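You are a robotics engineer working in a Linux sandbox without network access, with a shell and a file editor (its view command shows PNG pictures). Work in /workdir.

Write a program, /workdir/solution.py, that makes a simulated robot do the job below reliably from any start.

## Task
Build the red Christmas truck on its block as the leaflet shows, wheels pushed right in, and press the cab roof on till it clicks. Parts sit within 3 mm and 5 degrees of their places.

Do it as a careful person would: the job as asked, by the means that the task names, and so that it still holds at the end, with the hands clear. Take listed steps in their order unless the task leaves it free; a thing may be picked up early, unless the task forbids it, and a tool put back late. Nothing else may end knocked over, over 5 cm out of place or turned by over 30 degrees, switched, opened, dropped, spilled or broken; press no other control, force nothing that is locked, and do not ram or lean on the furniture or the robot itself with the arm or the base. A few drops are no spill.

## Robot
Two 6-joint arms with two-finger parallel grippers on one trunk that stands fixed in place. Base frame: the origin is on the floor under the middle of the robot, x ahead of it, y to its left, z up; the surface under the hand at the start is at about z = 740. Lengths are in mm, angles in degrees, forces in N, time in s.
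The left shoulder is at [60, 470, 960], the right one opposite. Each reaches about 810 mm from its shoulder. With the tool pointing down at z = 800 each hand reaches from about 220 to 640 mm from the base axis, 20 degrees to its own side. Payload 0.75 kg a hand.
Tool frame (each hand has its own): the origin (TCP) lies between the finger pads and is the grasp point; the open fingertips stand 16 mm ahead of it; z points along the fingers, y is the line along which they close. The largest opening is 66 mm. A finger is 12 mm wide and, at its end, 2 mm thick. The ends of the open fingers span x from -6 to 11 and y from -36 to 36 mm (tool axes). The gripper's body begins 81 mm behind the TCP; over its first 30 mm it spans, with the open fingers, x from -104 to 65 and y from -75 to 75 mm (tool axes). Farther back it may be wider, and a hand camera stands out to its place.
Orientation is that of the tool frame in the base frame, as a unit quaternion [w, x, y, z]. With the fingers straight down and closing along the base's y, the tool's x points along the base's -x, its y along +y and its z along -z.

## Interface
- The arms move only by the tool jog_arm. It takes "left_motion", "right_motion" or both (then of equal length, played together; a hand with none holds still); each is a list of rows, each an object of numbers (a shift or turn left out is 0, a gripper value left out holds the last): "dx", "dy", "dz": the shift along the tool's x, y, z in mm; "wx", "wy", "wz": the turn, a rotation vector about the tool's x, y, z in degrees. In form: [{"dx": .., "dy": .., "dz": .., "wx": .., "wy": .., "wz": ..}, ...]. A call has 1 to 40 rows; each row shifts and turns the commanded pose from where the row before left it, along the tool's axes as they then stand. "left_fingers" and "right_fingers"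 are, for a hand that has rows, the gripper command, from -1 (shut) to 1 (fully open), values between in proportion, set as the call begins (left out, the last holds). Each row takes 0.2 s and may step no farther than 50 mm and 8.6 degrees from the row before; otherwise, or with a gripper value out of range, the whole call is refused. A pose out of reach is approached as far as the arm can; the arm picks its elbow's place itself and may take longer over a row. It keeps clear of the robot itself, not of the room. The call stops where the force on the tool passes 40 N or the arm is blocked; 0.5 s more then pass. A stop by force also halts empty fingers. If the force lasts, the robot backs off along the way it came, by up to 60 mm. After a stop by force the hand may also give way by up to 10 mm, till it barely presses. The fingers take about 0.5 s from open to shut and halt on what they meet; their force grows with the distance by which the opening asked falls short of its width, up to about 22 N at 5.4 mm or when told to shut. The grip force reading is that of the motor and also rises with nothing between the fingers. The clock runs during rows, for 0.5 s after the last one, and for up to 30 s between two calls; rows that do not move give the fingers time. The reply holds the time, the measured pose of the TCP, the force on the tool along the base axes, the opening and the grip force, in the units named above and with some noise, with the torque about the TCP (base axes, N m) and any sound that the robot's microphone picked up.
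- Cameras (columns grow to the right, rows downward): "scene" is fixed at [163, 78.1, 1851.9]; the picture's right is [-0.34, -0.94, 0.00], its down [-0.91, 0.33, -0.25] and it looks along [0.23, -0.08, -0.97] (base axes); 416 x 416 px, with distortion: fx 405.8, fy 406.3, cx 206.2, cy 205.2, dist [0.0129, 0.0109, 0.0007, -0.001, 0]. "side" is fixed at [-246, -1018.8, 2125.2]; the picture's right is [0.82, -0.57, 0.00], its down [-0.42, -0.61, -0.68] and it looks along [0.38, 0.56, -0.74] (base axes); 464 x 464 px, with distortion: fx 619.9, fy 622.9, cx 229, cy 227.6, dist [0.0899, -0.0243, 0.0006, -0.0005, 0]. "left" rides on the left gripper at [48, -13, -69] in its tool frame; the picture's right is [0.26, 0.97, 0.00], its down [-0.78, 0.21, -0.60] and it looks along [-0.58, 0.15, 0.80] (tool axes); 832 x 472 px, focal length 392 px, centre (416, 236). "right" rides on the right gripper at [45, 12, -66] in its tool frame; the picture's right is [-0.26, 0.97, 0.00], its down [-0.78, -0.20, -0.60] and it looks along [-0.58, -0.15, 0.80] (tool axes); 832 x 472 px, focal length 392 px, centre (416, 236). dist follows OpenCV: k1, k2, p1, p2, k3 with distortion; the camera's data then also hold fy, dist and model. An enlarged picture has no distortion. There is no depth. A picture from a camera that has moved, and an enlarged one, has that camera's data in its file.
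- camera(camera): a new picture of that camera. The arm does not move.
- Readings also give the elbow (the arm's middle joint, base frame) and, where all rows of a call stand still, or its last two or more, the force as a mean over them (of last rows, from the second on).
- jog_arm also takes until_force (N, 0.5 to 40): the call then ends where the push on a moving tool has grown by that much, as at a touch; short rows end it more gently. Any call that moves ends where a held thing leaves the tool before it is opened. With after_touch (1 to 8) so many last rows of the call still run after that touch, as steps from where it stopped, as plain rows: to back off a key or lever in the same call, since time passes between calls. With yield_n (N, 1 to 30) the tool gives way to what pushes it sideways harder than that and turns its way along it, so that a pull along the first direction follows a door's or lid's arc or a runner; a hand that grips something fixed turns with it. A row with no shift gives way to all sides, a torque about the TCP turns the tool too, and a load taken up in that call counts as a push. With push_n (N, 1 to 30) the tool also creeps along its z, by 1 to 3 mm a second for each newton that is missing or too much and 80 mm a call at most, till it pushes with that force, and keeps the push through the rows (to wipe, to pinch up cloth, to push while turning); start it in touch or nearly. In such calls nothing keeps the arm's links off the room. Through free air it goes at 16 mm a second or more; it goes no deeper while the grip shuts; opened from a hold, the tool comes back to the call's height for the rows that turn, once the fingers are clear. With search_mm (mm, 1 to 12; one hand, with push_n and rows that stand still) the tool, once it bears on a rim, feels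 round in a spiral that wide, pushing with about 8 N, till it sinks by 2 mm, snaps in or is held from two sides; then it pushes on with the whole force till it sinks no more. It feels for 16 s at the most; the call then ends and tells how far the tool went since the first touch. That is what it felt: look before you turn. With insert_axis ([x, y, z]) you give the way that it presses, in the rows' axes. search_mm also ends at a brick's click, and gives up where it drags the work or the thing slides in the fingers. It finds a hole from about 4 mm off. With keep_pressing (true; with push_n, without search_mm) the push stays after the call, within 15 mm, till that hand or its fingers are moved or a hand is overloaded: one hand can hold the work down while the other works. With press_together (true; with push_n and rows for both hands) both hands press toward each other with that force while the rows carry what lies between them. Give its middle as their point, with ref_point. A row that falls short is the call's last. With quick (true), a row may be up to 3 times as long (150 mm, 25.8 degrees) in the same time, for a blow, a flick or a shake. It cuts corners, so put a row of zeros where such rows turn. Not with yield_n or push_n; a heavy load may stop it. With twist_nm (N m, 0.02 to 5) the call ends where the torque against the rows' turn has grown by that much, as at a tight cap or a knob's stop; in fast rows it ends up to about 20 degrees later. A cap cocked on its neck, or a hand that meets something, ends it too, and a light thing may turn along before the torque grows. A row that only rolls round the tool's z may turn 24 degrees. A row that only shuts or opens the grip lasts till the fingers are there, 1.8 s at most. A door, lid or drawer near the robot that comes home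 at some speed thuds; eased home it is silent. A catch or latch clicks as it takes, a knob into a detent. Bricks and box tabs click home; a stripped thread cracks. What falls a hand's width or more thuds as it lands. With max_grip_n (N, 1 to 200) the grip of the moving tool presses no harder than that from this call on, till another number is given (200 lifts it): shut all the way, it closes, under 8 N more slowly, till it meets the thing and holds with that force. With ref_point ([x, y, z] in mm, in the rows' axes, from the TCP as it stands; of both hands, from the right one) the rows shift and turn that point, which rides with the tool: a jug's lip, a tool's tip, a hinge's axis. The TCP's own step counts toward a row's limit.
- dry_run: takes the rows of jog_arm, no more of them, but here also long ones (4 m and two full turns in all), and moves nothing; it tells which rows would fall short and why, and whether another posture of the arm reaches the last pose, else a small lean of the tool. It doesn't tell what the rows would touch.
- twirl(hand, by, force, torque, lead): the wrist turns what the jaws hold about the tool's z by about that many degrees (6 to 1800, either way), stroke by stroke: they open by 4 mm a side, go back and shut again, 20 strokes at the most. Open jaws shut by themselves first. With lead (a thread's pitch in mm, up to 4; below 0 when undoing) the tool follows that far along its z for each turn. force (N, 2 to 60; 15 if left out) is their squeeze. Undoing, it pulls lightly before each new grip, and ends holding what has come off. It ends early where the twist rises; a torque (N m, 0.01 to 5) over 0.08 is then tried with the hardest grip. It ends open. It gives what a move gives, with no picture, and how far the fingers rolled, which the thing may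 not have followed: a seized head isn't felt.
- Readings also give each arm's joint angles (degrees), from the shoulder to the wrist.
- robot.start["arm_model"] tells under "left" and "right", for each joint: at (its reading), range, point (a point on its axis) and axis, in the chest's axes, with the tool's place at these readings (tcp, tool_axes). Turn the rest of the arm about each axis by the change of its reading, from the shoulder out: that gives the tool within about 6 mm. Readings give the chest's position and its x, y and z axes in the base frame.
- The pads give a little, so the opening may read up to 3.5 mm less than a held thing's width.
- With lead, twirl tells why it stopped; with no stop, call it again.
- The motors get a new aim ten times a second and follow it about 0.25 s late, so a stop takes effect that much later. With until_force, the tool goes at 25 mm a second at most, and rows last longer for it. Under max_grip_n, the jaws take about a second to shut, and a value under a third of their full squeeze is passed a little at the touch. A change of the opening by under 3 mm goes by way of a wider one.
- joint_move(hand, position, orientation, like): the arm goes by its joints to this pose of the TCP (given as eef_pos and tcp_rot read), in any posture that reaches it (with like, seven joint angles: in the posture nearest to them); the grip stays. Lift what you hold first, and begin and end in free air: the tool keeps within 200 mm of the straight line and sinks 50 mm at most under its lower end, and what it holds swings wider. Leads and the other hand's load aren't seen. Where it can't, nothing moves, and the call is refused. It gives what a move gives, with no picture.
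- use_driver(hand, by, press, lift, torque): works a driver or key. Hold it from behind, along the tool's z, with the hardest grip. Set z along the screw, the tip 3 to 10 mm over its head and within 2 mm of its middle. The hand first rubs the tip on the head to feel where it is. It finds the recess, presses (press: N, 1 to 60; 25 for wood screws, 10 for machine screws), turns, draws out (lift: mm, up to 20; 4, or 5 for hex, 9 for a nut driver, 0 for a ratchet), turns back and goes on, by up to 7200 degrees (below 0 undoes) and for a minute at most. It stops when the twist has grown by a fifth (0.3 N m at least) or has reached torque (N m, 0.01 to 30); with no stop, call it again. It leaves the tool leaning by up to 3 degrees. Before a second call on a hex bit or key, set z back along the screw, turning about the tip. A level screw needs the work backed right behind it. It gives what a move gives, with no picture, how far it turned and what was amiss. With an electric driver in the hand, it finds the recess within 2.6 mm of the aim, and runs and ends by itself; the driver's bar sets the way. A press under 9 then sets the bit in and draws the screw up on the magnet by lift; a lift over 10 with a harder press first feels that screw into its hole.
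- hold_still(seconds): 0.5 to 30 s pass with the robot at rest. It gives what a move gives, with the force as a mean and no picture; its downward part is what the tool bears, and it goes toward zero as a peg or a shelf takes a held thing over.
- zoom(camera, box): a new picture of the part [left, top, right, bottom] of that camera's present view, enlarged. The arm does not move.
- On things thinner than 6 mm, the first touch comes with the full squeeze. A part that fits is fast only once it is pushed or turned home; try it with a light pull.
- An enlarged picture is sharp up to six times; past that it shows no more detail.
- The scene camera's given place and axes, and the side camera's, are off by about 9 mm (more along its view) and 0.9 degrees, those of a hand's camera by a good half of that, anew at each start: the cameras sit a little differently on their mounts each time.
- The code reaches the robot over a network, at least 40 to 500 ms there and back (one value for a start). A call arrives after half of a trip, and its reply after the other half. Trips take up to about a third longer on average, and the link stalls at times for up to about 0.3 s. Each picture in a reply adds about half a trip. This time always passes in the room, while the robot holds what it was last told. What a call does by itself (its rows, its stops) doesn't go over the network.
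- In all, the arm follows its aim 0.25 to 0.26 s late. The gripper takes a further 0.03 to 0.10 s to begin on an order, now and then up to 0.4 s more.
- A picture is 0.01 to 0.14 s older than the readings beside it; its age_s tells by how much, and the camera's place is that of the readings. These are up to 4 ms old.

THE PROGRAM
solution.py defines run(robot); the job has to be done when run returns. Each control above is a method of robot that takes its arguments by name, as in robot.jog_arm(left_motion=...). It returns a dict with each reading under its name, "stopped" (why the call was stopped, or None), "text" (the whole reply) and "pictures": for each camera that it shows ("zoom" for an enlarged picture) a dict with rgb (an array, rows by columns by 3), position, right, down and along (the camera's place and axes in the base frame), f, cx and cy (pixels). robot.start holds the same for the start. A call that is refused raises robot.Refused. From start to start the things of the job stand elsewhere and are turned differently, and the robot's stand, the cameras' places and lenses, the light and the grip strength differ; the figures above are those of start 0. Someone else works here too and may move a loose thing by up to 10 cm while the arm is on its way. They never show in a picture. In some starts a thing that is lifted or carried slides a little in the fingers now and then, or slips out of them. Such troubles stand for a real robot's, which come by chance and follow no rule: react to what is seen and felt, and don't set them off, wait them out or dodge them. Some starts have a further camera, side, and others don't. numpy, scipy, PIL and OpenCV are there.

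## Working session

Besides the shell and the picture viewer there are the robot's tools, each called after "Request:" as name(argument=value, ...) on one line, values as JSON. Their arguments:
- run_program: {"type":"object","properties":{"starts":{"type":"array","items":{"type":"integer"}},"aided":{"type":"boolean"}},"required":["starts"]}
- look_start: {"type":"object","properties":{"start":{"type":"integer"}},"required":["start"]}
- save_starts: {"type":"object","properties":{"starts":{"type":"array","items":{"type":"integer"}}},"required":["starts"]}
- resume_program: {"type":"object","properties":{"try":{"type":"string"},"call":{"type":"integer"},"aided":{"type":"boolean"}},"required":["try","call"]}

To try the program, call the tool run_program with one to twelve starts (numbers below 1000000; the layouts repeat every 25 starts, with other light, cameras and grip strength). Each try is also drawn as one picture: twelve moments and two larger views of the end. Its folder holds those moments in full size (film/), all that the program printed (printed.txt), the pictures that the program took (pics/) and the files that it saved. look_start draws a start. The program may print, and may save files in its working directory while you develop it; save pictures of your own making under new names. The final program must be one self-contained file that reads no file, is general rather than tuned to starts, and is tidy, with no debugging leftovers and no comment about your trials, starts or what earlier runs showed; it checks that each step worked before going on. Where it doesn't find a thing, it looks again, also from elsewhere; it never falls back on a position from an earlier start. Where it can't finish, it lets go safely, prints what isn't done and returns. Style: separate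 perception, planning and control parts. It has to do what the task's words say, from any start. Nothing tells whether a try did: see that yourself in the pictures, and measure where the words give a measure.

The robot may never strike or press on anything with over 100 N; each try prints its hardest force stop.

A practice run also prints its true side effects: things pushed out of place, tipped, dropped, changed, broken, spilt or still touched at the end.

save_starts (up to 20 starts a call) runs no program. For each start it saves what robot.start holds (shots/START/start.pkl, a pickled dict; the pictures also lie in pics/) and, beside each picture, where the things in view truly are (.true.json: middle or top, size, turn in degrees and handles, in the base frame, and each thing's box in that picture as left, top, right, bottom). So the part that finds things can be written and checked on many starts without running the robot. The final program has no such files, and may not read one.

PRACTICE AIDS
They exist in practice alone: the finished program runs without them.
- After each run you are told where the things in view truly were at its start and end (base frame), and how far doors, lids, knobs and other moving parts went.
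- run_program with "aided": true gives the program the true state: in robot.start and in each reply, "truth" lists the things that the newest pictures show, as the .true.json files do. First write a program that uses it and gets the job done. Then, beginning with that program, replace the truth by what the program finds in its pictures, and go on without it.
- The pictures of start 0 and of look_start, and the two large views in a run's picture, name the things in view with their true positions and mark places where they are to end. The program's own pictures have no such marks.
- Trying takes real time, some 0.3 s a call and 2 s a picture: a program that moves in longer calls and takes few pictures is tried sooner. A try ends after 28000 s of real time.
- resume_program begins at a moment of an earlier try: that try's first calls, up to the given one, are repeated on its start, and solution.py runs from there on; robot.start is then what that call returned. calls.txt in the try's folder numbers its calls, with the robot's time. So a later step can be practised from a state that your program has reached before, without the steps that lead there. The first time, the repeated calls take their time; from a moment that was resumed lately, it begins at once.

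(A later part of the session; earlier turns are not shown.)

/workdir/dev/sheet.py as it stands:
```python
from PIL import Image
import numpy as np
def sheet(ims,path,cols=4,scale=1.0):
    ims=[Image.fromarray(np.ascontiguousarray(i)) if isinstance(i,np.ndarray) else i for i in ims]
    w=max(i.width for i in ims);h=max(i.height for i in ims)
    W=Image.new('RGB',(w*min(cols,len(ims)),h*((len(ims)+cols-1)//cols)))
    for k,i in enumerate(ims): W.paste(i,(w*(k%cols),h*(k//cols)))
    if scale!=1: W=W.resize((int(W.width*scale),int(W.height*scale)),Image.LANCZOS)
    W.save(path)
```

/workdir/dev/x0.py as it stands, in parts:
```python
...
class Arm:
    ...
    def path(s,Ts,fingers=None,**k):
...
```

```bash
cd /workdir; cat src/28_kinds.py src/26_bench.py
```

```text
PAD = np.array([3.9, 0, 13])
WIDEST = 66.0
DECK = 36.0
LEANS = tuple(range(-70, 71, 10))
FINE_LEANS = tuple(range(-65, 66, 5))
ALL_ROUND = tuple(range(-180, 180, 15))
FRAIL = 8
SKEWS, ASKEW = (-5, 0, 5), (0, -10, 10, -20, 20, -32, 32)


def pinches(points, closing, width, leans=LEANS, skews=(0,), cost=0.0, up=Z, depth=0.0):
    """Ways to grip across `closing` at these points: (tool pose in the part, width, cost).

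    The tool comes from `up`, leans about the closing line and is skewed out of square with it.
    The point lies `depth` behind the pads.
    """
    out = []
    for point, lean, skew, side in itertools.product(points, leans, skews, (1, -1)):
        z = rot(lean * closing) @ -up
        tool = pose(point, np.stack([np.cross(side * closing, z), side * closing, z], 1))
        out.append((tool @ turn(skew * X) @ pose(depth * Z - PAD), width, cost + 0.25 * abs(skew)))
    return out


class Kind:
    """One sort of part: its shape, the turns that leave it the same, its grips and its rests.

    `grips` has a row for each way to hold it and a column for each of those turns. A thin part
    squares itself up between the pads, so `takes` adds columns in which it is taken askew. A
    rest is the part's own direction that points up, with a cost for putting it down like that.
    `button` is where a fingertip may press it home. A frail grip serves only to turn it over.
    `lookalike` is a turn after which it is easily taken for the same. Let go with `tipped`
    pointing up, it falls upright.
    """

    def __init__(self, name, shape, axis, folds, grips, rests, button, askew=(0,), lookalike=None, tipped=None):
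        self.name, self.shape, self.axis, self.rests, self.button = name, shape, axis, rests, button
        self.lookalike, self.tipped = lookalike, tipped
        self.is_round = folds > 2
        self.guides = ([shape.high * axis] if axis is Y else
                       [(0.7 * x, 0.5 * y, shape.low[2]) for x, y, _ in (shape.low, shape.high)])
        self.twins = np.array([turn(axis * 360 * k / folds) for k in range(folds)])
        tools, self.widths, self.costs = (np.array(column) for column in zip(*grips))
        self.grips = self.twins @ tools[:, None]
        self.takes = np.hstack([self.grips @ pose(PAD, rot(skew * X)) @ pose(-PAD) for skew in askew])
        self.take_costs = np.repeat(np.interp(np.abs(askew), (0, 20, 32), (0, 8, 40)), folds)


def wheel_kind():
    grips = pinches([(0, -8.5, 0)], X, 46, leans=range(-90, 91, 10), depth=3)
    grips += pinches([(0, -6.5, 0)], X, 46, leans=range(-90, -19, 10), cost=3)
    grips = [(tool, width, cost + 4 * abs(tool[1, 2] - 0.4)) for tool, width, cost in grips]
    return Kind("wheel", wheel_shape(), Y, 24, grips, [(Z, 2), (Y, 0)], (0, -15, 0))


def hood_kind():
    grips = (pinches([(-28, 0, 19)], Y, 50, cost=1)
             + pinches([(0, 0, 27.5)], Y, 49, leans=(-10, 0, 10), cost=7))
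    return Kind("hood", hood_shape(), Z, 2, grips, [(Z, 0)], (0, 0, 37.5), (0, -10, 10))


def cab_kind():
    grips = (pinches([(0, 0, 55)], X, 56, leans=ALL_ROUND)
             + pinches([(0, y, 55) for y in (-22, 22)], X, 56, cost=3)
             + pinches([(0, 0, 22)], X, 56, leans=ALL_ROUND, cost=FRAIL)
             + pinches([(0, 0, 78)], Y, 8, leans=(40, 45, 50, 55, 60), cost=3 * FRAIL))
    return Kind("cab", cab_shape(), Z, 2, grips, [(Z, 0), (Y, 2)], (0, 0, 80), (0, -10, 10))


def roof_kind():
    grips = (pinches([(0, 0, 8)], X, 57.4, leans=ALL_ROUND)
             + pinches([(0, 25, 8)], X, 57.4, leans=ALL_ROUND, cost=3)
             + pinches([(20, 0, 7)], Z, 14, up=X, cost=FRAIL))
    return Kind("roof", roof_shape(), Z, 2, grips, [(Z, 0)], (0, 0, 14), (0, -4, 4, -8, 8, -12, 12),
                tipped=unit((0, 3, 1)))


def plate_kind(name, shape):
    half, top = shape.high[1:]
    grips = pinches([(0, 0, top - 6)], Y, 2 * half, skews=(-10, 0, 10), cost=1)
    for y in (7 - half, 0, half - 7):
        grips += pinches([(0, y, top - 5)], X, 5.8, leans=FINE_LEANS, skews=SKEWS, cost=abs(y) / 20)
    for side in (1, -1):
        grips += pinches([(3.8 * side, 0, top - 5)], Y, 2 * half, leans=side * np.arange(45, 91, 5), cost=3)
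        grips += pinches([(3.8 * side, y, top / 2) for y in (-15, 0, 15)], Z, top, leans=range(-40, 41, 10),
                         up=side * X, cost=FRAIL)
    return Kind(name, shape, Z, 1, grips, [(X, 0), (-X, 0), (Z, 2)], (0, 0, top))


def bed_side_kind():
    grips = (pinches([(0, -15, 5)], X, 62.5, leans=range(-180, 180, 10), cost=FRAIL)
             + pinches([(x, 0, 17) for x in (-40, 40)], Z, 34, leans=ALL_ROUND, up=Y, cost=2))
    for out in rot(np.outer((0, -30, 30, -50, 50), Y)) @ Z:
        grips += pinches([31 * out + (0, -17, -10)], out, 6.5, leans=range(-50, 51, 10), up=-Y, cost=FRAIL)
    for x in (-50, -38, 0, 38, 50):
        grips += pinches([(x, 0, 26 if x else 30)], Y, 13.8, leans=FINE_LEANS, skews=SKEWS,
                         cost=(x / 45) ** 2)
    return Kind("bed side", bed_side_shape(), Z, 1, grips, [(Z, 0), (-Y, 0)], (0, 0, 34), ASKEW,
                tipped=unit((0, 1, 1.1)))


def rail_kind():
    grips = (pinches([(x, 5.8, 31.7) for x in (-42, 42)], X, 9.6, leans=range(-70, -19, 5), cost=FRAIL, depth=1.2)
             + pinches([(x, 5.8, 1.9) for x in (-42, 42)], X, 9.6, leans=range(-150, -119, 10), cost=FRAIL, depth=2)
             + pinches([(x, 0.5, 17.5) for x in (-26, 0, 26)], Z, 22.7, up=Y, cost=1)
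             + pinches([(42, 0, 25)], Y, 11.6, leans=FINE_LEANS, skews=SKEWS, cost=1))
    for x in (0, 26):
        grips += pinches([(x, 0, 24)], Y, 5.8, leans=FINE_LEANS, skews=SKEWS, cost=x / 50)
    return Kind("stake rail", rail_shape(), Z, 2, grips, [(Z, 2), (Y, 0), (-Z, 9)], (0, 0, 29), ASKEW,
                pose(35 * Z, rot(180 * X)))


def tree_kind():
    grips = (pinches([(0, 0, 50)], X, 33, leans=range(0, 151, 10), depth=5)
             + pinches([(0, 0, 74)], X, 25, leans=range(0, 121, 10), depth=5, cost=1)
             + pinches([(0, 0, 11)], X, 21.6, leans=range(70, 151, 10), depth=3, cost=2 * FRAIL))
    return Kind("tree", tree_shape(), Z, 24, grips, [(Z, 0), (unit((1, 0, -0.114)), 4)], None)


KINDS = (WHEEL, CAB, HOOD, ROOF, GRILLE, BED_SIDE, TAILGATE, TREE, RAIL) = (
    wheel_kind(), cab_kind(), hood_kind(), roof_kind(), plate_kind("grille", grille_shape()),
    bed_side_kind(), plate_kind("tailgate", tailgate_shape()), tree_kind(), rail_kind())
PRESS_FORCES = {WHEEL: 6, ROOF: 14}
WEIGHTS = {CAB: 2.6, HOOD: 0.9, ROOF: 0.5, BED_SIDE: 0.4}
HOLDERS = {GRILLE: [pose((-25, 245, 2))], TAILGATE: [pose((45, 260, 2))],
           RAIL: [pose((100, y, 16)) for y in (195, -195)], TREE: [pose((130, y, 2)) for y in (265, -265)]}
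CHOCKS, CHOCK_WIDTH = np.array([(x, 135, 4.6) for x in (-155, -115, -75, -35)]), 6.7


class Seat(Frame):
    """A part's place on the truck. The part goes in along `way`, guided for the last `depth`."""

    def __init__(self, name, kind, local, chassis, depth, on=None):
        super().__init__(local, chassis)
        self.name, self.kind, self.depth, self.on = name, kind, depth, on
        self.on_host = None if on is None else inv(on.local) @ local
        self.part, self.is_done, self.has_clicked = None, False, False
        self.presses = self.rejections = 0

    @property
    def way(self):
        return self.pose[:3, :3] @ (Y if self.kind is WHEEL else -Z)

    def expect_sliding(self):
        """The part has been let go or pressed, so it may be anywhere between where it was and home."""
        part, (proud, _, turned) = self.part, self.misfit(self.part.pose)
        home = min(self.pose @ self.kind.twins, key=lambda twin: gap(twin, part.pose)[1])
        part.pose = pose(-0.3 * max(proud, 0) * self.way) @ home
        slide = np.r_[self.way @ part.pose[:3, :3], 0, 0, 0] * (0.8 + 0.4 * abs(proud))
        part.spread = part.spread + np.outer(slide, slide)
        part.loosen(0.6, 0.3, 1 + 0.7 * turned, 1)

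    def misfit(self, where):
        """For a part at this pose: how far it stands proud, how far aside, and how far turned."""
        local, middle = inv(self.pose) @ where, self.kind.shape.middle
        offset = apply(where, middle) - apply(self.pose, middle)
        if self.kind.is_round:
            turned = angle(local[:3, :3] @ self.kind.axis, self.kind.axis)
        else:
            turned = norm(rotvec(local @ self.kind.twins), axis=1).min()
        return -offset @ self.way, norm(np.cross(offset, self.way)), turned

    def holds(self, where):
        """Whether a part at this pose has entered it, if only part of the way."""
        proud, beside, turned = self.misfit(where)
        return -3 < proud < self.depth - 1.5 and beside < 4 and turned < 12


def truck_seats(chassis):
    """The seats in the order of the leaflet."""
    sides = (("left", 1, rot(180 * Z)), ("right", -1, np.eye(3)))
    wheels = [Seat(f"{end} {name} wheel", WHEEL, pose((x, 42 * sign, -9), facing), chassis, 22)
              for end, x, order in (("front", -82, 1), ("rear", 72, -1)) for name, sign, facing in sides[::order]]
    cab = Seat("cab", CAB, pose((-17, 0, 0)), chassis, 12)
    beds = [Seat(f"{name} bed side", BED_SIDE, pose((72, 35 * sign, 0), facing), chassis, 12)
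            for name, sign, facing in sides]
    return [*wheels, cab, Seat("hood", HOOD, pose((-82, 0, 0)), chassis, 12),
            Seat("roof", ROOF, pose((-17, 0, 72)), chassis, 8, on=cab),
            Seat("grille", GRILLE, pose((-122, 0, -10)), chassis, 10), *beds,
            Seat("tailgate", TAILGATE, pose((122, 0, -10)), chassis, 10),
            Seat("rear tree", TREE, pose((98, 0, -9)), chassis, 9),
            Seat("front tree", TREE, pose((46, 0, -9)), chassis, 9),
            *[Seat(f"{name} stake rail", RAIL, bed.local @ pose(32.2 * Z), chassis, 13.5, on=bed)
              for (name, _, _), bed in zip(sides, beds)]]


def gripper_shape(camera_y):
    """The gripper behind its fingers: bar, motor, wrist and the two cameras."""
    bracket = [(x, y, z) for y in (-24, 24)
               for x, z in ((-34, -118), (-34, -139), (-70, -143), (-108, -121), (-100, -99))]
    return Shape([box((-2.5, 0, -91), (45, 152, 24), ROBOT), box((1, 0, -102), (72, 40, 4), ROBOT),
                  box((-8, 0, -120), (54, 50, 36), ROBOT), Solid(bracket, ROBOT),
                  box((35, camera_y, -89), (34, 10, 10), ROBOT),
                  box((54, camera_y, -79), (24, 24, 26), ROBOT, bevel=5),
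                  lathe((0, 0, 0), -Z, [(138, 25), (148, 36), (235, 38)], ROBOT, sides=10)])


def link_shape(length, radius):
    return Shape([lathe((0, 0, 0), Z, [(-radius, radius), (length, radius)], ROBOT, sides=8)])


def table_shape():
    return Shape([box((184, 120, -19), (800, 1200, 20), TABLE)])


def platform_shape():
    """What the arms stand on, in the robot's base frame, with the margin that the robot keeps."""
    return Shape([box((0, 0, 800), (366, 1200, 100), ROBOT)])


def divider_shape():
    return Shape([box((0, 0, 26.5), (210, 6, 53), WOOD), box((0, 0, 6), (100, 30, 12), SHADE)])


def leaflet_shape():
    return Shape([Solid([(x, y, z) for y in (-210, 210) for x, z in ((-130, 0), (130, 0), (0, 290))],
                        WHITE)])
```

```bash
cd /workdir; python - <<'EOF'
import sys,glob
sys.path.insert(0,'dev')
from sheet import sheet
from PIL import Image
ims=[Image.open(glob.glob(f'runs/{d}/L{n:03}_*')[0]) for d,n in (('040_start172',68),('040_start172',69),('040_start187',41),('040_start187',42),('040_start199',77),('040_start199',78))]
sheet(ims,'/tmp/a.png',2,0.85)
EOF
cat src/60_control.py; cat src/35_world.py
```

```text
# ======================================================================================
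# Control
# ======================================================================================

class Mishap(Exception):
    """A step went wrong; the message tells how."""


def sag_and_friction(chain, joints):
    """By how much each joint's command must lead it to bear the arm, and how much more to move it."""
    waist, shoulder, elbow = joints[:3] * RAD
    tool = chain.forward(joints)
    outward = tool[:2, 2] @ (np.cos(waist), np.sin(waist))
    on_elbow = 3.38 * np.sin(shoulder + elbow) + 0.75 * outward
    on_shoulder = 5.85 * np.sin(shoulder) + on_elbow
    on_wrist = chain.axes(joints)[1][3:] @ np.cross(tool[:3, 2], Z)
    return (np.r_[0, -0.166 * on_shoulder, -0.14 * on_elbow, on_wrist * (0.58, 0.15, 0)],
            np.array([0.1, 0.2 + 0.08 * abs(on_shoulder), 0.24, 0.03, 0.03, 0.06]))


class Arm:
    """Moves one hand so that its soft joints end up where they are wanted."""

    FAR_OFF = 9
    ROW, STILL = ("dx", "dy", "dz", "wx", "wy", "wz"), {"dx": 0.0}
    GIVE = 1 / np.array([43, 265, 227, 78, 90, 10.4]) / RAD

    def __init__(self, robot, world, hand):
        self.robot, self.world, self.hand = robot, world, hand
        self.reply = robot.start
        self.aim, self.aim_is_known = None, False
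        self.extra_lead, self.trim = np.zeros((2, 6)), np.zeros(6)
        self.wanted, self.sense = hand.joints, np.zeros(6)
        self.heard_click = self.is_shut = False

    def _give(self, joints, force, point=(0, 0, 0)):
        """The lead of each joint with which a point of the tool exerts this force."""
        force = force @ self.hand.model.forward(joints)[:3, :3]
        jacobian = self.hand.chain.jacobian(joints)
        return self.GIVE * (force @ jacobian[:3] / RAD + np.cross(point, force) @ jacobian[3:]) / 1000

    def _lead(self, joints, sense):
        sag, friction = sag_and_friction(self.hand.chain, joints)
        if self.hand.held:
            load = self._give(joints, WEIGHTS.get(self.hand.held.kind, 0.2) * Z)
            sag, friction = sag + load, friction + np.abs(load) * (0, 0.55, 0.2, 0, 0, 0)
        falling, rising = self.extra_lead
        return sag + sense * friction + (rising + falling) / 2 + sense * (rising - falling) / 2

    def take(self, reply):
        self.reply = reply
        for hand in self.world.hands:
            hand.take(reply)
        for sound in re.findall(r"snap|click|pop", " ".join(re.findall(r"heard:.*", reply["text"]))):
            self.heard_click = sound != "pop"
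        if reply["stopped"]:
            self.aim_is_known, self.wanted = False, self.hand.joints
            raise Mishap(f"the {self.hand.side} arm was stopped: {reply['stopped']}")

    def _anchor(self):
        """Rows are relative, so the robot's commanded pose is first set to a known one."""
        hand = self.hand
        self.aim = hand.chain.forward(hand.joints + self._lead(hand.joints, 0))
        quaternion = np.roll(Rotation.from_matrix(self.aim[:3, :3]).as_quat(), 1)
        try:
            reply = self.robot.joint_move(hand=hand.side, position=self.aim[:3, 3].tolist(),
                                          orientation=quaternion.tolist(),
                                          like=list(self.reply[f"{hand.side}_joint angles"]))
            self.aim_is_known = not reply["stopped"]
        except self.robot.Refused:
            pass

    def _rows(self, commands):
        for target in self.hand.chain.forward(np.array(commands)):
            distance, turning = gap(self.aim, target)
            for left in range(int(max(distance / 46, turning / 8.3)) + 1, 0, -1):
                twist = twist_between(self.aim, target) / left
                twist = np.r_[twist[:3].round(1), twist[3:].round(2)]
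                self.aim = twisted(self.aim, twist)
                yield dict(zip(self.ROW, twist.tolist()))

    def _jog(self, rows, opening=None, **options):
        side = self.hand.side
        if opening is not None:
            self.is_shut = opening == 0
            options[f"{side}_fingers"] = float(np.clip(2 * opening / WIDEST - 1, -1, 1))
        for first in range(0, len(rows), 40):
            self.take(self.robot.jog_arm(**{f"{side}_motion": rows[first:first + 40]}, **options))

    def rows_through(self, postures, exact=False, start=None):
        """The rows that run through these joint readings, one to a row.

        The first row takes up the friction and the last one lets some of it go. The robot ignores
        what is left of an aim below a millimetre, so an exact move shakes the roll all along,
        which makes it work each aim out afresh.
        """
        if not self.aim_is_known:
            self._anchor()
        postures = np.vstack([self.hand.joints if start is None else start, postures])
        senses = np.clip(np.diff(postures, axis=0) / 0.01, -1, 1)
        self.wanted, self.sense = postures[-1], senses[-1]
        commands = [joints + self._lead(joints, sense) for joints, sense in zip(postures, [senses[0], *senses])]
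        commands += commands[-1:] * (round(np.interp(self.wanted[2], (25, 50), (9, 3))) if exact else 1)
        commands += [self.wanted + self._lead(self.wanted, (0.7, 0.5, 0.7, 1, 1, 1) * self.sense)]
        commands = np.array(commands) + self.trim
        if exact:
            commands[:-1, 5] += 1.3 * (-1) ** np.arange(len(commands) - 1)
        return list(self._rows(commands))

    def follow(self, postures, opening=None, free=True, exact=False, start=None):
        """Runs through these joint readings. A free move refines the leads."""
        if free:
            self.trim = np.zeros(6)
        self._jog(self.rows_through(postures, exact, start), opening)
        if free and self.miss() > self.FAR_OFF:
            self.aim_is_known = False
        elif free and exact:
            miss = np.clip(self.wanted - self.hand.joints, -0.4, 0.4)
            share = (0.3 + 0.15 * np.outer((-1, 1), self.sense)) * np.abs(self.sense)
            self.extra_lead = np.clip(self.extra_lead + share * miss, -0.25, 0.25)

    def miss(self):
        return gap(self.hand.model.forward(self.wanted), self.hand.tool.pose)[0]

    def travel(self, route, opening=None):
        """Follows a planned route at a brisk pace that eases off at both ends."""
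        fine = np.vstack([np.linspace(a, b, int(np.abs(b - a).max()) + 2)
                          for a, b in zip(route, route[1:])])
        tools = self.hand.chain.forward(fine)
        twists = twist_between(tools[:-1], tools[1:])
        run = np.r_[0, np.cumsum(np.maximum(norm(twists[:, :3], axis=1) / 34, norm(twists[:, 3:], axis=1) / 7))]
        pace = np.ones(int(run[-1]) + 3)
        pace[[0, -1]] = 0.4
        marks = np.cumsum(pace) * run[-1] / pace.sum()
        self.follow(np.stack([np.interp(marks, run, column) for column in fine.T], 1), opening)

    def postures(self, tools):
        if np.ndim(tools) == 3:
            return np.array([self.postures(tool) for tool in tools])
        joints, spare = self.hand.model.inverse(tools, ease=True)
        if spare < -1:
            raise Mishap(f"the {self.hand.side} arm can't reach")
        return joints

    def line(self, goal, step=10, opening=None, free=True, exact=False):
        """Moves the tool straight to a pose."""
        here = self.hand.tool.pose
        distance, turning = gap(here, goal)
        count = int(max(distance / step, turning / (0.5 * step))) + 1
        self.follow(self.postures([blend(here, goal, (k + 1) / count) for k in range(count)]),
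                    opening, free, exact)

    def land(self, goal, way, points):
        """Brings these points of the tool in line with their goals, as seen along `way`.

        Short run-ups set the joints' friction; the wrist, which has none, trims what is left.
        """
        hand = self.hand
        joints, back = self.postures([goal, pose(-3 * way) @ goal])
        least = (0.15, 0.15, 0.15, 0.3, 0.3, 0.5)
        run_up = np.where(joints > back, 1, -1) * np.maximum(np.abs(joints - back), least)
        self.wanted = joints

        def miss():
            offset = apply(hand.tool.pose, points) - apply(goal, points)
            return offset - np.outer(offset @ way, way)

        for _ in range(3):
            self.follow([joints - run_up, joints - 1.2 * run_up, joints - run_up / 2, joints], exact=True)
            if norm(miss(), axis=1).max() < 1.2 and abs(self.lag(way)) < 1.5:
                break
        for _ in range(2):
            if norm(miss(), axis=1).max() > 0.3:
                nudged = hand.model.forward(hand.joints + 0.1 * np.eye(6)[3:])
                slopes = (apply_all(nudged, points) - apply(hand.tool.pose, points)) / 0.1
                slopes = (slopes - 0.7 * (slopes @ way)[..., None] * way).reshape(3, -1)
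                self.trim[3:] -= np.linalg.solve(slopes @ slopes.T + 0.6 * np.eye(3), slopes @ miss().ravel())
                self.follow([joints], free=False, exact=True, start=joints - 0.006 * np.sign(run_up))

    def lag(self, way):
        return (self.hand.model.forward(self.wanted) - self.hand.tool.pose)[:3, 3] @ way

    def creep(self, goal, lag=4, exact=False):
        """Goes on to a pose in short stages. Tells whether it got there without being held up."""
        start = self.hand.model.forward(self.wanted)
        distance, way = gap(start, goal)[0], unit(goal[:3, 3] - start[:3, 3])
        stages = int(distance / 10) + 1
        rows = int(distance / stages / (1.1 if exact else 2.5)) + 1
        for shares in np.linspace(0, 1, rows * stages + 1)[1:].reshape(stages, rows):
            self.follow(self.postures([blend(start, goal, share) for share in shares]),
                        free=False, exact=exact, start=self.wanted)
            if self.lag(way) > lag and not exact:
                self.follow([self.wanted], free=False, exact=True, start=self.wanted - 0.01 * self.sense)
            if self.lag(way) > lag:
                return False
        return True

    def push(self, force, point):
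        """Leans on what a point of the tool touches, through the give of the joints, and eases off."""
        joints = self.hand.joints
        lead = self._give(joints, force, point)
        self.follow([joints + share * lead for share in (0.4, 0.8, 1)], free=False)
        self.relax()

    def bearing(self, tool, force):
        """The posture to ask for, so that the pads exert this force at this pose."""
        joints = self.postures(tool)
        return joints + self._give(joints, force, PAD)

    def relax(self):
        self.follow([self.hand.joints], free=False)

    def set_fingers(self, opening, rows=2, **options):
        self._jog([self.STILL] * rows, opening, **options)

    def grip(self):
        self.set_fingers(0, max_grip_n=8)
        self.set_fingers(0, 1, max_grip_n=200)


def drag(arms, shift, force):
    """Both arms slide what they hold between them, each with about this force, in one even move."""
    count = int(np.clip(norm(shift) / 2.5, 4, 28))
    run = np.r_[0, 0, 0, (1 - np.cos(np.linspace(0.3, np.pi, count))) / 2, 1, 1, 1]
    effort = np.r_[0.3, 0.6, np.ones(count + 2), 0.5, 0]
    motions = {f"{arm.hand.side}_motion": arm.rows_through(
        [arm.bearing(pose(far * shift) @ arm.hand.tool.pose, hard * force) for far, hard in zip(run, effort)])
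        for arm in arms}
    longest = max(map(len, motions.values()))
    reply = arms[0].robot.jog_arm(**{name: rows + [Arm.STILL] * (longest - len(rows))
                                     for name, rows in motions.items()})
    try:
        arms[0].take(reply)
    finally:
        arms[1].take(reply)


# ======================================================================================
# Perception: what is known of the arms and the bench
# ======================================================================================

class ArmModel:
    """Where the tool truly is for the joint angles that the motors read.

    The errors are a twist of the base, a twist of the tool and the offsets of the four middle
    joints. They are learnt from every picture in which the hand's camera finds the board.
    """

    SPREAD = np.array([14, 14, 16, 0.7, 0.7, 1.3, 2, 2, 2, 0.7, 0.7, 2.5, 0.8, 0.8, 3, 1.8])
    SCATTER = np.diag([0.35, 0.35, 0.35, 0.12, 0.12, 0.12]) ** 2

    def __init__(self, chain, bench):
        self.chain, self.bench, self.base = chain, bench, np.eye(4)
        self.errors = np.zeros(len(self.SPREAD))
        self.covariance = np.diag(self.SPREAD ** 2)
        self.sightings = []
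        self.trim = np.eye(4)

    def terms(self, errors):
        return (twisted(np.eye(4), errors[:6]) @ self.base, twisted(np.eye(4), errors[6:12]),
                np.r_[0, errors[12:], 0])

    def _forward(self, joints, errors):
        base, tool, offsets = self.terms(errors)
        return base @ self.chain.forward(joints + offsets) @ tool

    def forward(self, joints):
        return self.bench.pose @ self._forward(joints, self.errors) @ self.trim

    def inverse(self, where, ease=False):
        base, tool, offsets = self.terms(self.errors)
        where = inv(self.bench.pose @ base) @ where @ inv(tool @ self.trim)
        joints, spare = self.chain.inverse(self.chain.eased(where) if ease else where)
        joints = joints - offsets
        return joints, np.minimum(spare, self.chain.spare(joints))

    def elbow_and_wrist(self, joints):
        base, _, offsets = self.terms(self.errors)
        return [apply(self.bench.pose @ base, point)
                for point in self.chain.elbow_and_wrist(joints + offsets)]

    @property
    def shoulder(self):
        return apply(self.bench.pose @ self.terms(self.errors)[0], self.chain.shoulder)

    def _slopes(self, joints):
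        here = self._forward(joints, self.errors)
        return np.stack([twist_between(here, self._forward(joints, self.errors + 0.01 * step)) / 0.01
                         for step in np.eye(len(self.errors))], -1)

    def uncertainty(self, joints):
        slopes = self._slopes(joints)
        return slopes @ self.covariance @ slopes.T + self.SCATTER

    def learn(self, joints, seen, information):
        weight = information @ np.linalg.inv(np.eye(6) + self.SCATTER @ information)
        self.sightings.append((joints, seen, weight))
        self.refit()
        self.trim = inv(self._forward(joints, self.errors)) @ seen

    def refit(self):
        all_joints, all_seen, weights = (np.array(column) for column in zip(*self.sightings))
        for _ in range(3):
            slopes = self._slopes(all_joints)
            miss = twist_between(self._forward(all_joints, self.errors), all_seen)
            surprise = np.einsum("ni,nij,nj->n", miss, weights, miss)
            pull = np.einsum("nik,nij,n->nkj", slopes, weights, 1 / (1 + surprise / (20 + 3 * np.median(surprise))))
            self.covariance = np.linalg.inv(np.diag(self.SPREAD ** -2) + np.einsum("nkj,njl->kl", pull, slopes))
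            self.errors = self.errors + self.covariance @ (
                np.einsum("nkj,nj->k", pull, miss) - self.errors / self.SPREAD ** 2)


def tool_reading(reply, side):
    turning = Rotation.from_quat(np.roll(reply[f"{side}_tcp_rot"], -1))
    return pose(reply[f"{side}_eef_pos"], turning.as_matrix())


class Hand:
    """The state of one arm, with the bodies by which it hides things from the cameras."""

    def __init__(self, side, start, bench):
        self.side = side
        self.sign = 1 if side == "left" else -1
        chest = pose(start["chest position"], squared_up(np.array(start["chest axes"]).T))
        self.chain = Chain(start["arm_model"][side], chest)
        self.model = ArmModel(self.chain, bench)
        self.given_mount = inv(tool_reading(start, side)) @ camera_pose(start["pictures"][side])
        self.tool = Frame(parent=bench)
        self.camera = Frame(self.given_mount, self.tool)
        self.gripper = Body("gripper", gripper_shape(-13 * self.sign), parent=self.tool)
        self.fingers = [Body("finger", finger_shape(s, 0.6), parent=self.tool) for s in (1, -1)]
        self.links = [Body("link", link_shape(length, 50), parent=bench)
                      for length in (self.chain.upper, self.chain.fore)]
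        self.bodies = [*self.fingers, self.gripper, *self.links]
        self.joints = self.opening = self.held = None
        self.finger_pictures, self.mount_checks = [], 0
        self.take(start)

    def remount(self, mount):
        """What the camera has seen so far stays, so the tool was elsewhere."""
        model, change = self.model, self.camera.local @ inv(mount)
        self.camera.local = mount
        if model.sightings:
            model.sightings = [(joints, seen @ change, weight) for joints, seen, weight in model.sightings]
            model.refit()

    def take(self, reply):
        self.opening = reply[f"{self.side}_grip_width"]
        for finger, sign in zip(self.fingers, (1, -1)):
            finger.local = pose(sign * self.opening / 2 * Y)
        self.joints = self.chain.inverse(tool_reading(reply, self.side))[0]
        self.place()

    def place(self):
        self.tool.pose = self.model.forward(self.joints)
        points = [self.model.shoulder, *self.model.elbow_and_wrist(self.joints)]
        for link, a, b in zip(self.links, points, points[1:]):
            link.pose = pose(a, swing(Z, unit(b - a)))


def spread_about(centre, axes, deviations):
    """Covariance of a body's twist from deviations along and about some axes through a point of it."""
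    lever = np.cross(centre, axes.T).T * RAD
    root = np.block([[axes, lever], [0 * axes, axes]]) * deviations
    return root @ root.T


class Movable(Body):
    """A body that may move, with the covariance of its pose and how well it matched when last seen."""

    def __init__(self, name, shape, where):
        super().__init__(name, shape, where)
        self.spread = np.zeros((6, 6))
        self.match = None
        self.loosen(0.2, 0.05, 0.05, 0.1)

    def loosen(self, across, up, tip, swivel):
        self.spread = self.spread + spread_about(self.shape.middle, self.pose[:3, :3].T,
                                                 (across, across, up, tip, tip, swivel))

    @property
    def doubt(self):
        """By about how far a point of it may be off."""
        return np.sqrt(np.diag(self.spread) @ np.repeat((1, (self.shape.radius * RAD) ** 2), 3) / 2)


class Part(Movable):
    def __init__(self, kind, where):
        super().__init__(kind.name, kind.shape, where)
        self.kind = kind
        self.seat, self.is_doubtful, self.times_aside = None, False, 0

    def relabel(self, twin):
        """Turns its axes in a way that leaves the part the same."""
        back = np.kron(np.eye(2), twin[:3, :3].T)
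        self.local, self.spread = self.local @ twin, back @ self.spread @ back.T

    def settle_in_grip(self, grip):
        """The pads square it up and bring it midway between them."""
        self.local = pose(PAD, swing(self.local[:3, :3] @ grip[:3, 1], Y)) @ pose(-PAD) @ self.local
        self.local = pose(-apply(self.local @ grip, PAD) * Y) @ self.local
        self.spread = np.zeros((6, 6))

    def loosen_in_grip(self, shift, lean):
        pads = inv(self.local) @ pose(PAD)
        self.spread = self.spread + spread_about(pads[:3, 3], pads[:3, :3],
                                                 (shift, 0.5 * shift, shift, 0.7 * lean, lean, 0.4 * lean))


class World:
    """Everything in the frame of the board. What stays put when the board slides rides on `bench`."""

    def __init__(self, start):
        self.bench = Frame()
        self.table = Body("table", table_shape(), parent=self.bench)
        self.platform = Body("platform", platform_shape(), parent=self.bench)
        self.divider = Body("divider", divider_shape(), pose((-15, -348, -9)), self.bench)
        self.leaflet = Body("leaflet", leaflet_shape(), pose((375, 0, -9)), self.bench)
        self.scene_camera = Frame(parent=self.bench)
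        self.hands = [Hand(side, start, self.bench) for side in ("left", "right")]
        self.board = Body("board", board_shape())
        self.chassis = Movable("chassis", chassis_shape(), pose(DECK * Z))
        self.seats = truck_seats(self.chassis)
        self.parts = []
        self.needs_survey = True

    def place_robot(self, base):
        self.platform.local = base
        for hand in self.hands:
            hand.model.base = base
            hand.place()

    def seat_part(self, seat, part):
        part.attach(seat.parent)
        seat.part, part.seat, seat.presses, seat.has_clicked = part, seat, 0, False
        for other in self.seats:
            if other.on is seat:
                other.parent, other.local = part, other.on_host

    def unseat(self, part):
        if part.seat:
            part.seat.part, part.seat.is_done, part.seat = None, False, None
        part.attach(None)

    def forget(self, part):
        self.unseat(part)
        self.parts.remove(part)
        self.needs_survey = True

    def shift_bench(self, motion):
        """The board has slid, so that seen from it all else has moved like this."""
        self.bench.local = motion @ self.bench.local
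        for part in self.loose:
            if np.any(np.abs(part.middle[:2]) > self.board.shape.high[:2]):
                part.local = motion @ part.local
            part.loosen(1, 0.5, 1, 1)

    @property
    def loose(self):
        return [part for part in self.parts if part.parent is None]

    def lacks(self, kind):
        return sum(part.kind is kind for part in self.parts) < sum(seat.kind is kind for seat in self.seats)

    def jostle_truck(self, share=1.0):
        """After a touch the chassis may have shifted between its fences, and the parts on it."""
        self.chassis.loosen(1.2 * share, 0, 0, 1.3 * share)
        for part in self.parts:
            if part.seat:
                part.loosen(0.3 * share, 0, 0, 0.2 * share)

    @property
    def things(self):
        return [self.table, self.platform, self.board, self.divider, self.leaflet, self.chassis,
                *self.parts]

    @property
    def arms(self):
        return [body for hand in self.hands for body in hand.bodies]

    @property
    def scenery(self):
        return self.things + self.arms
```

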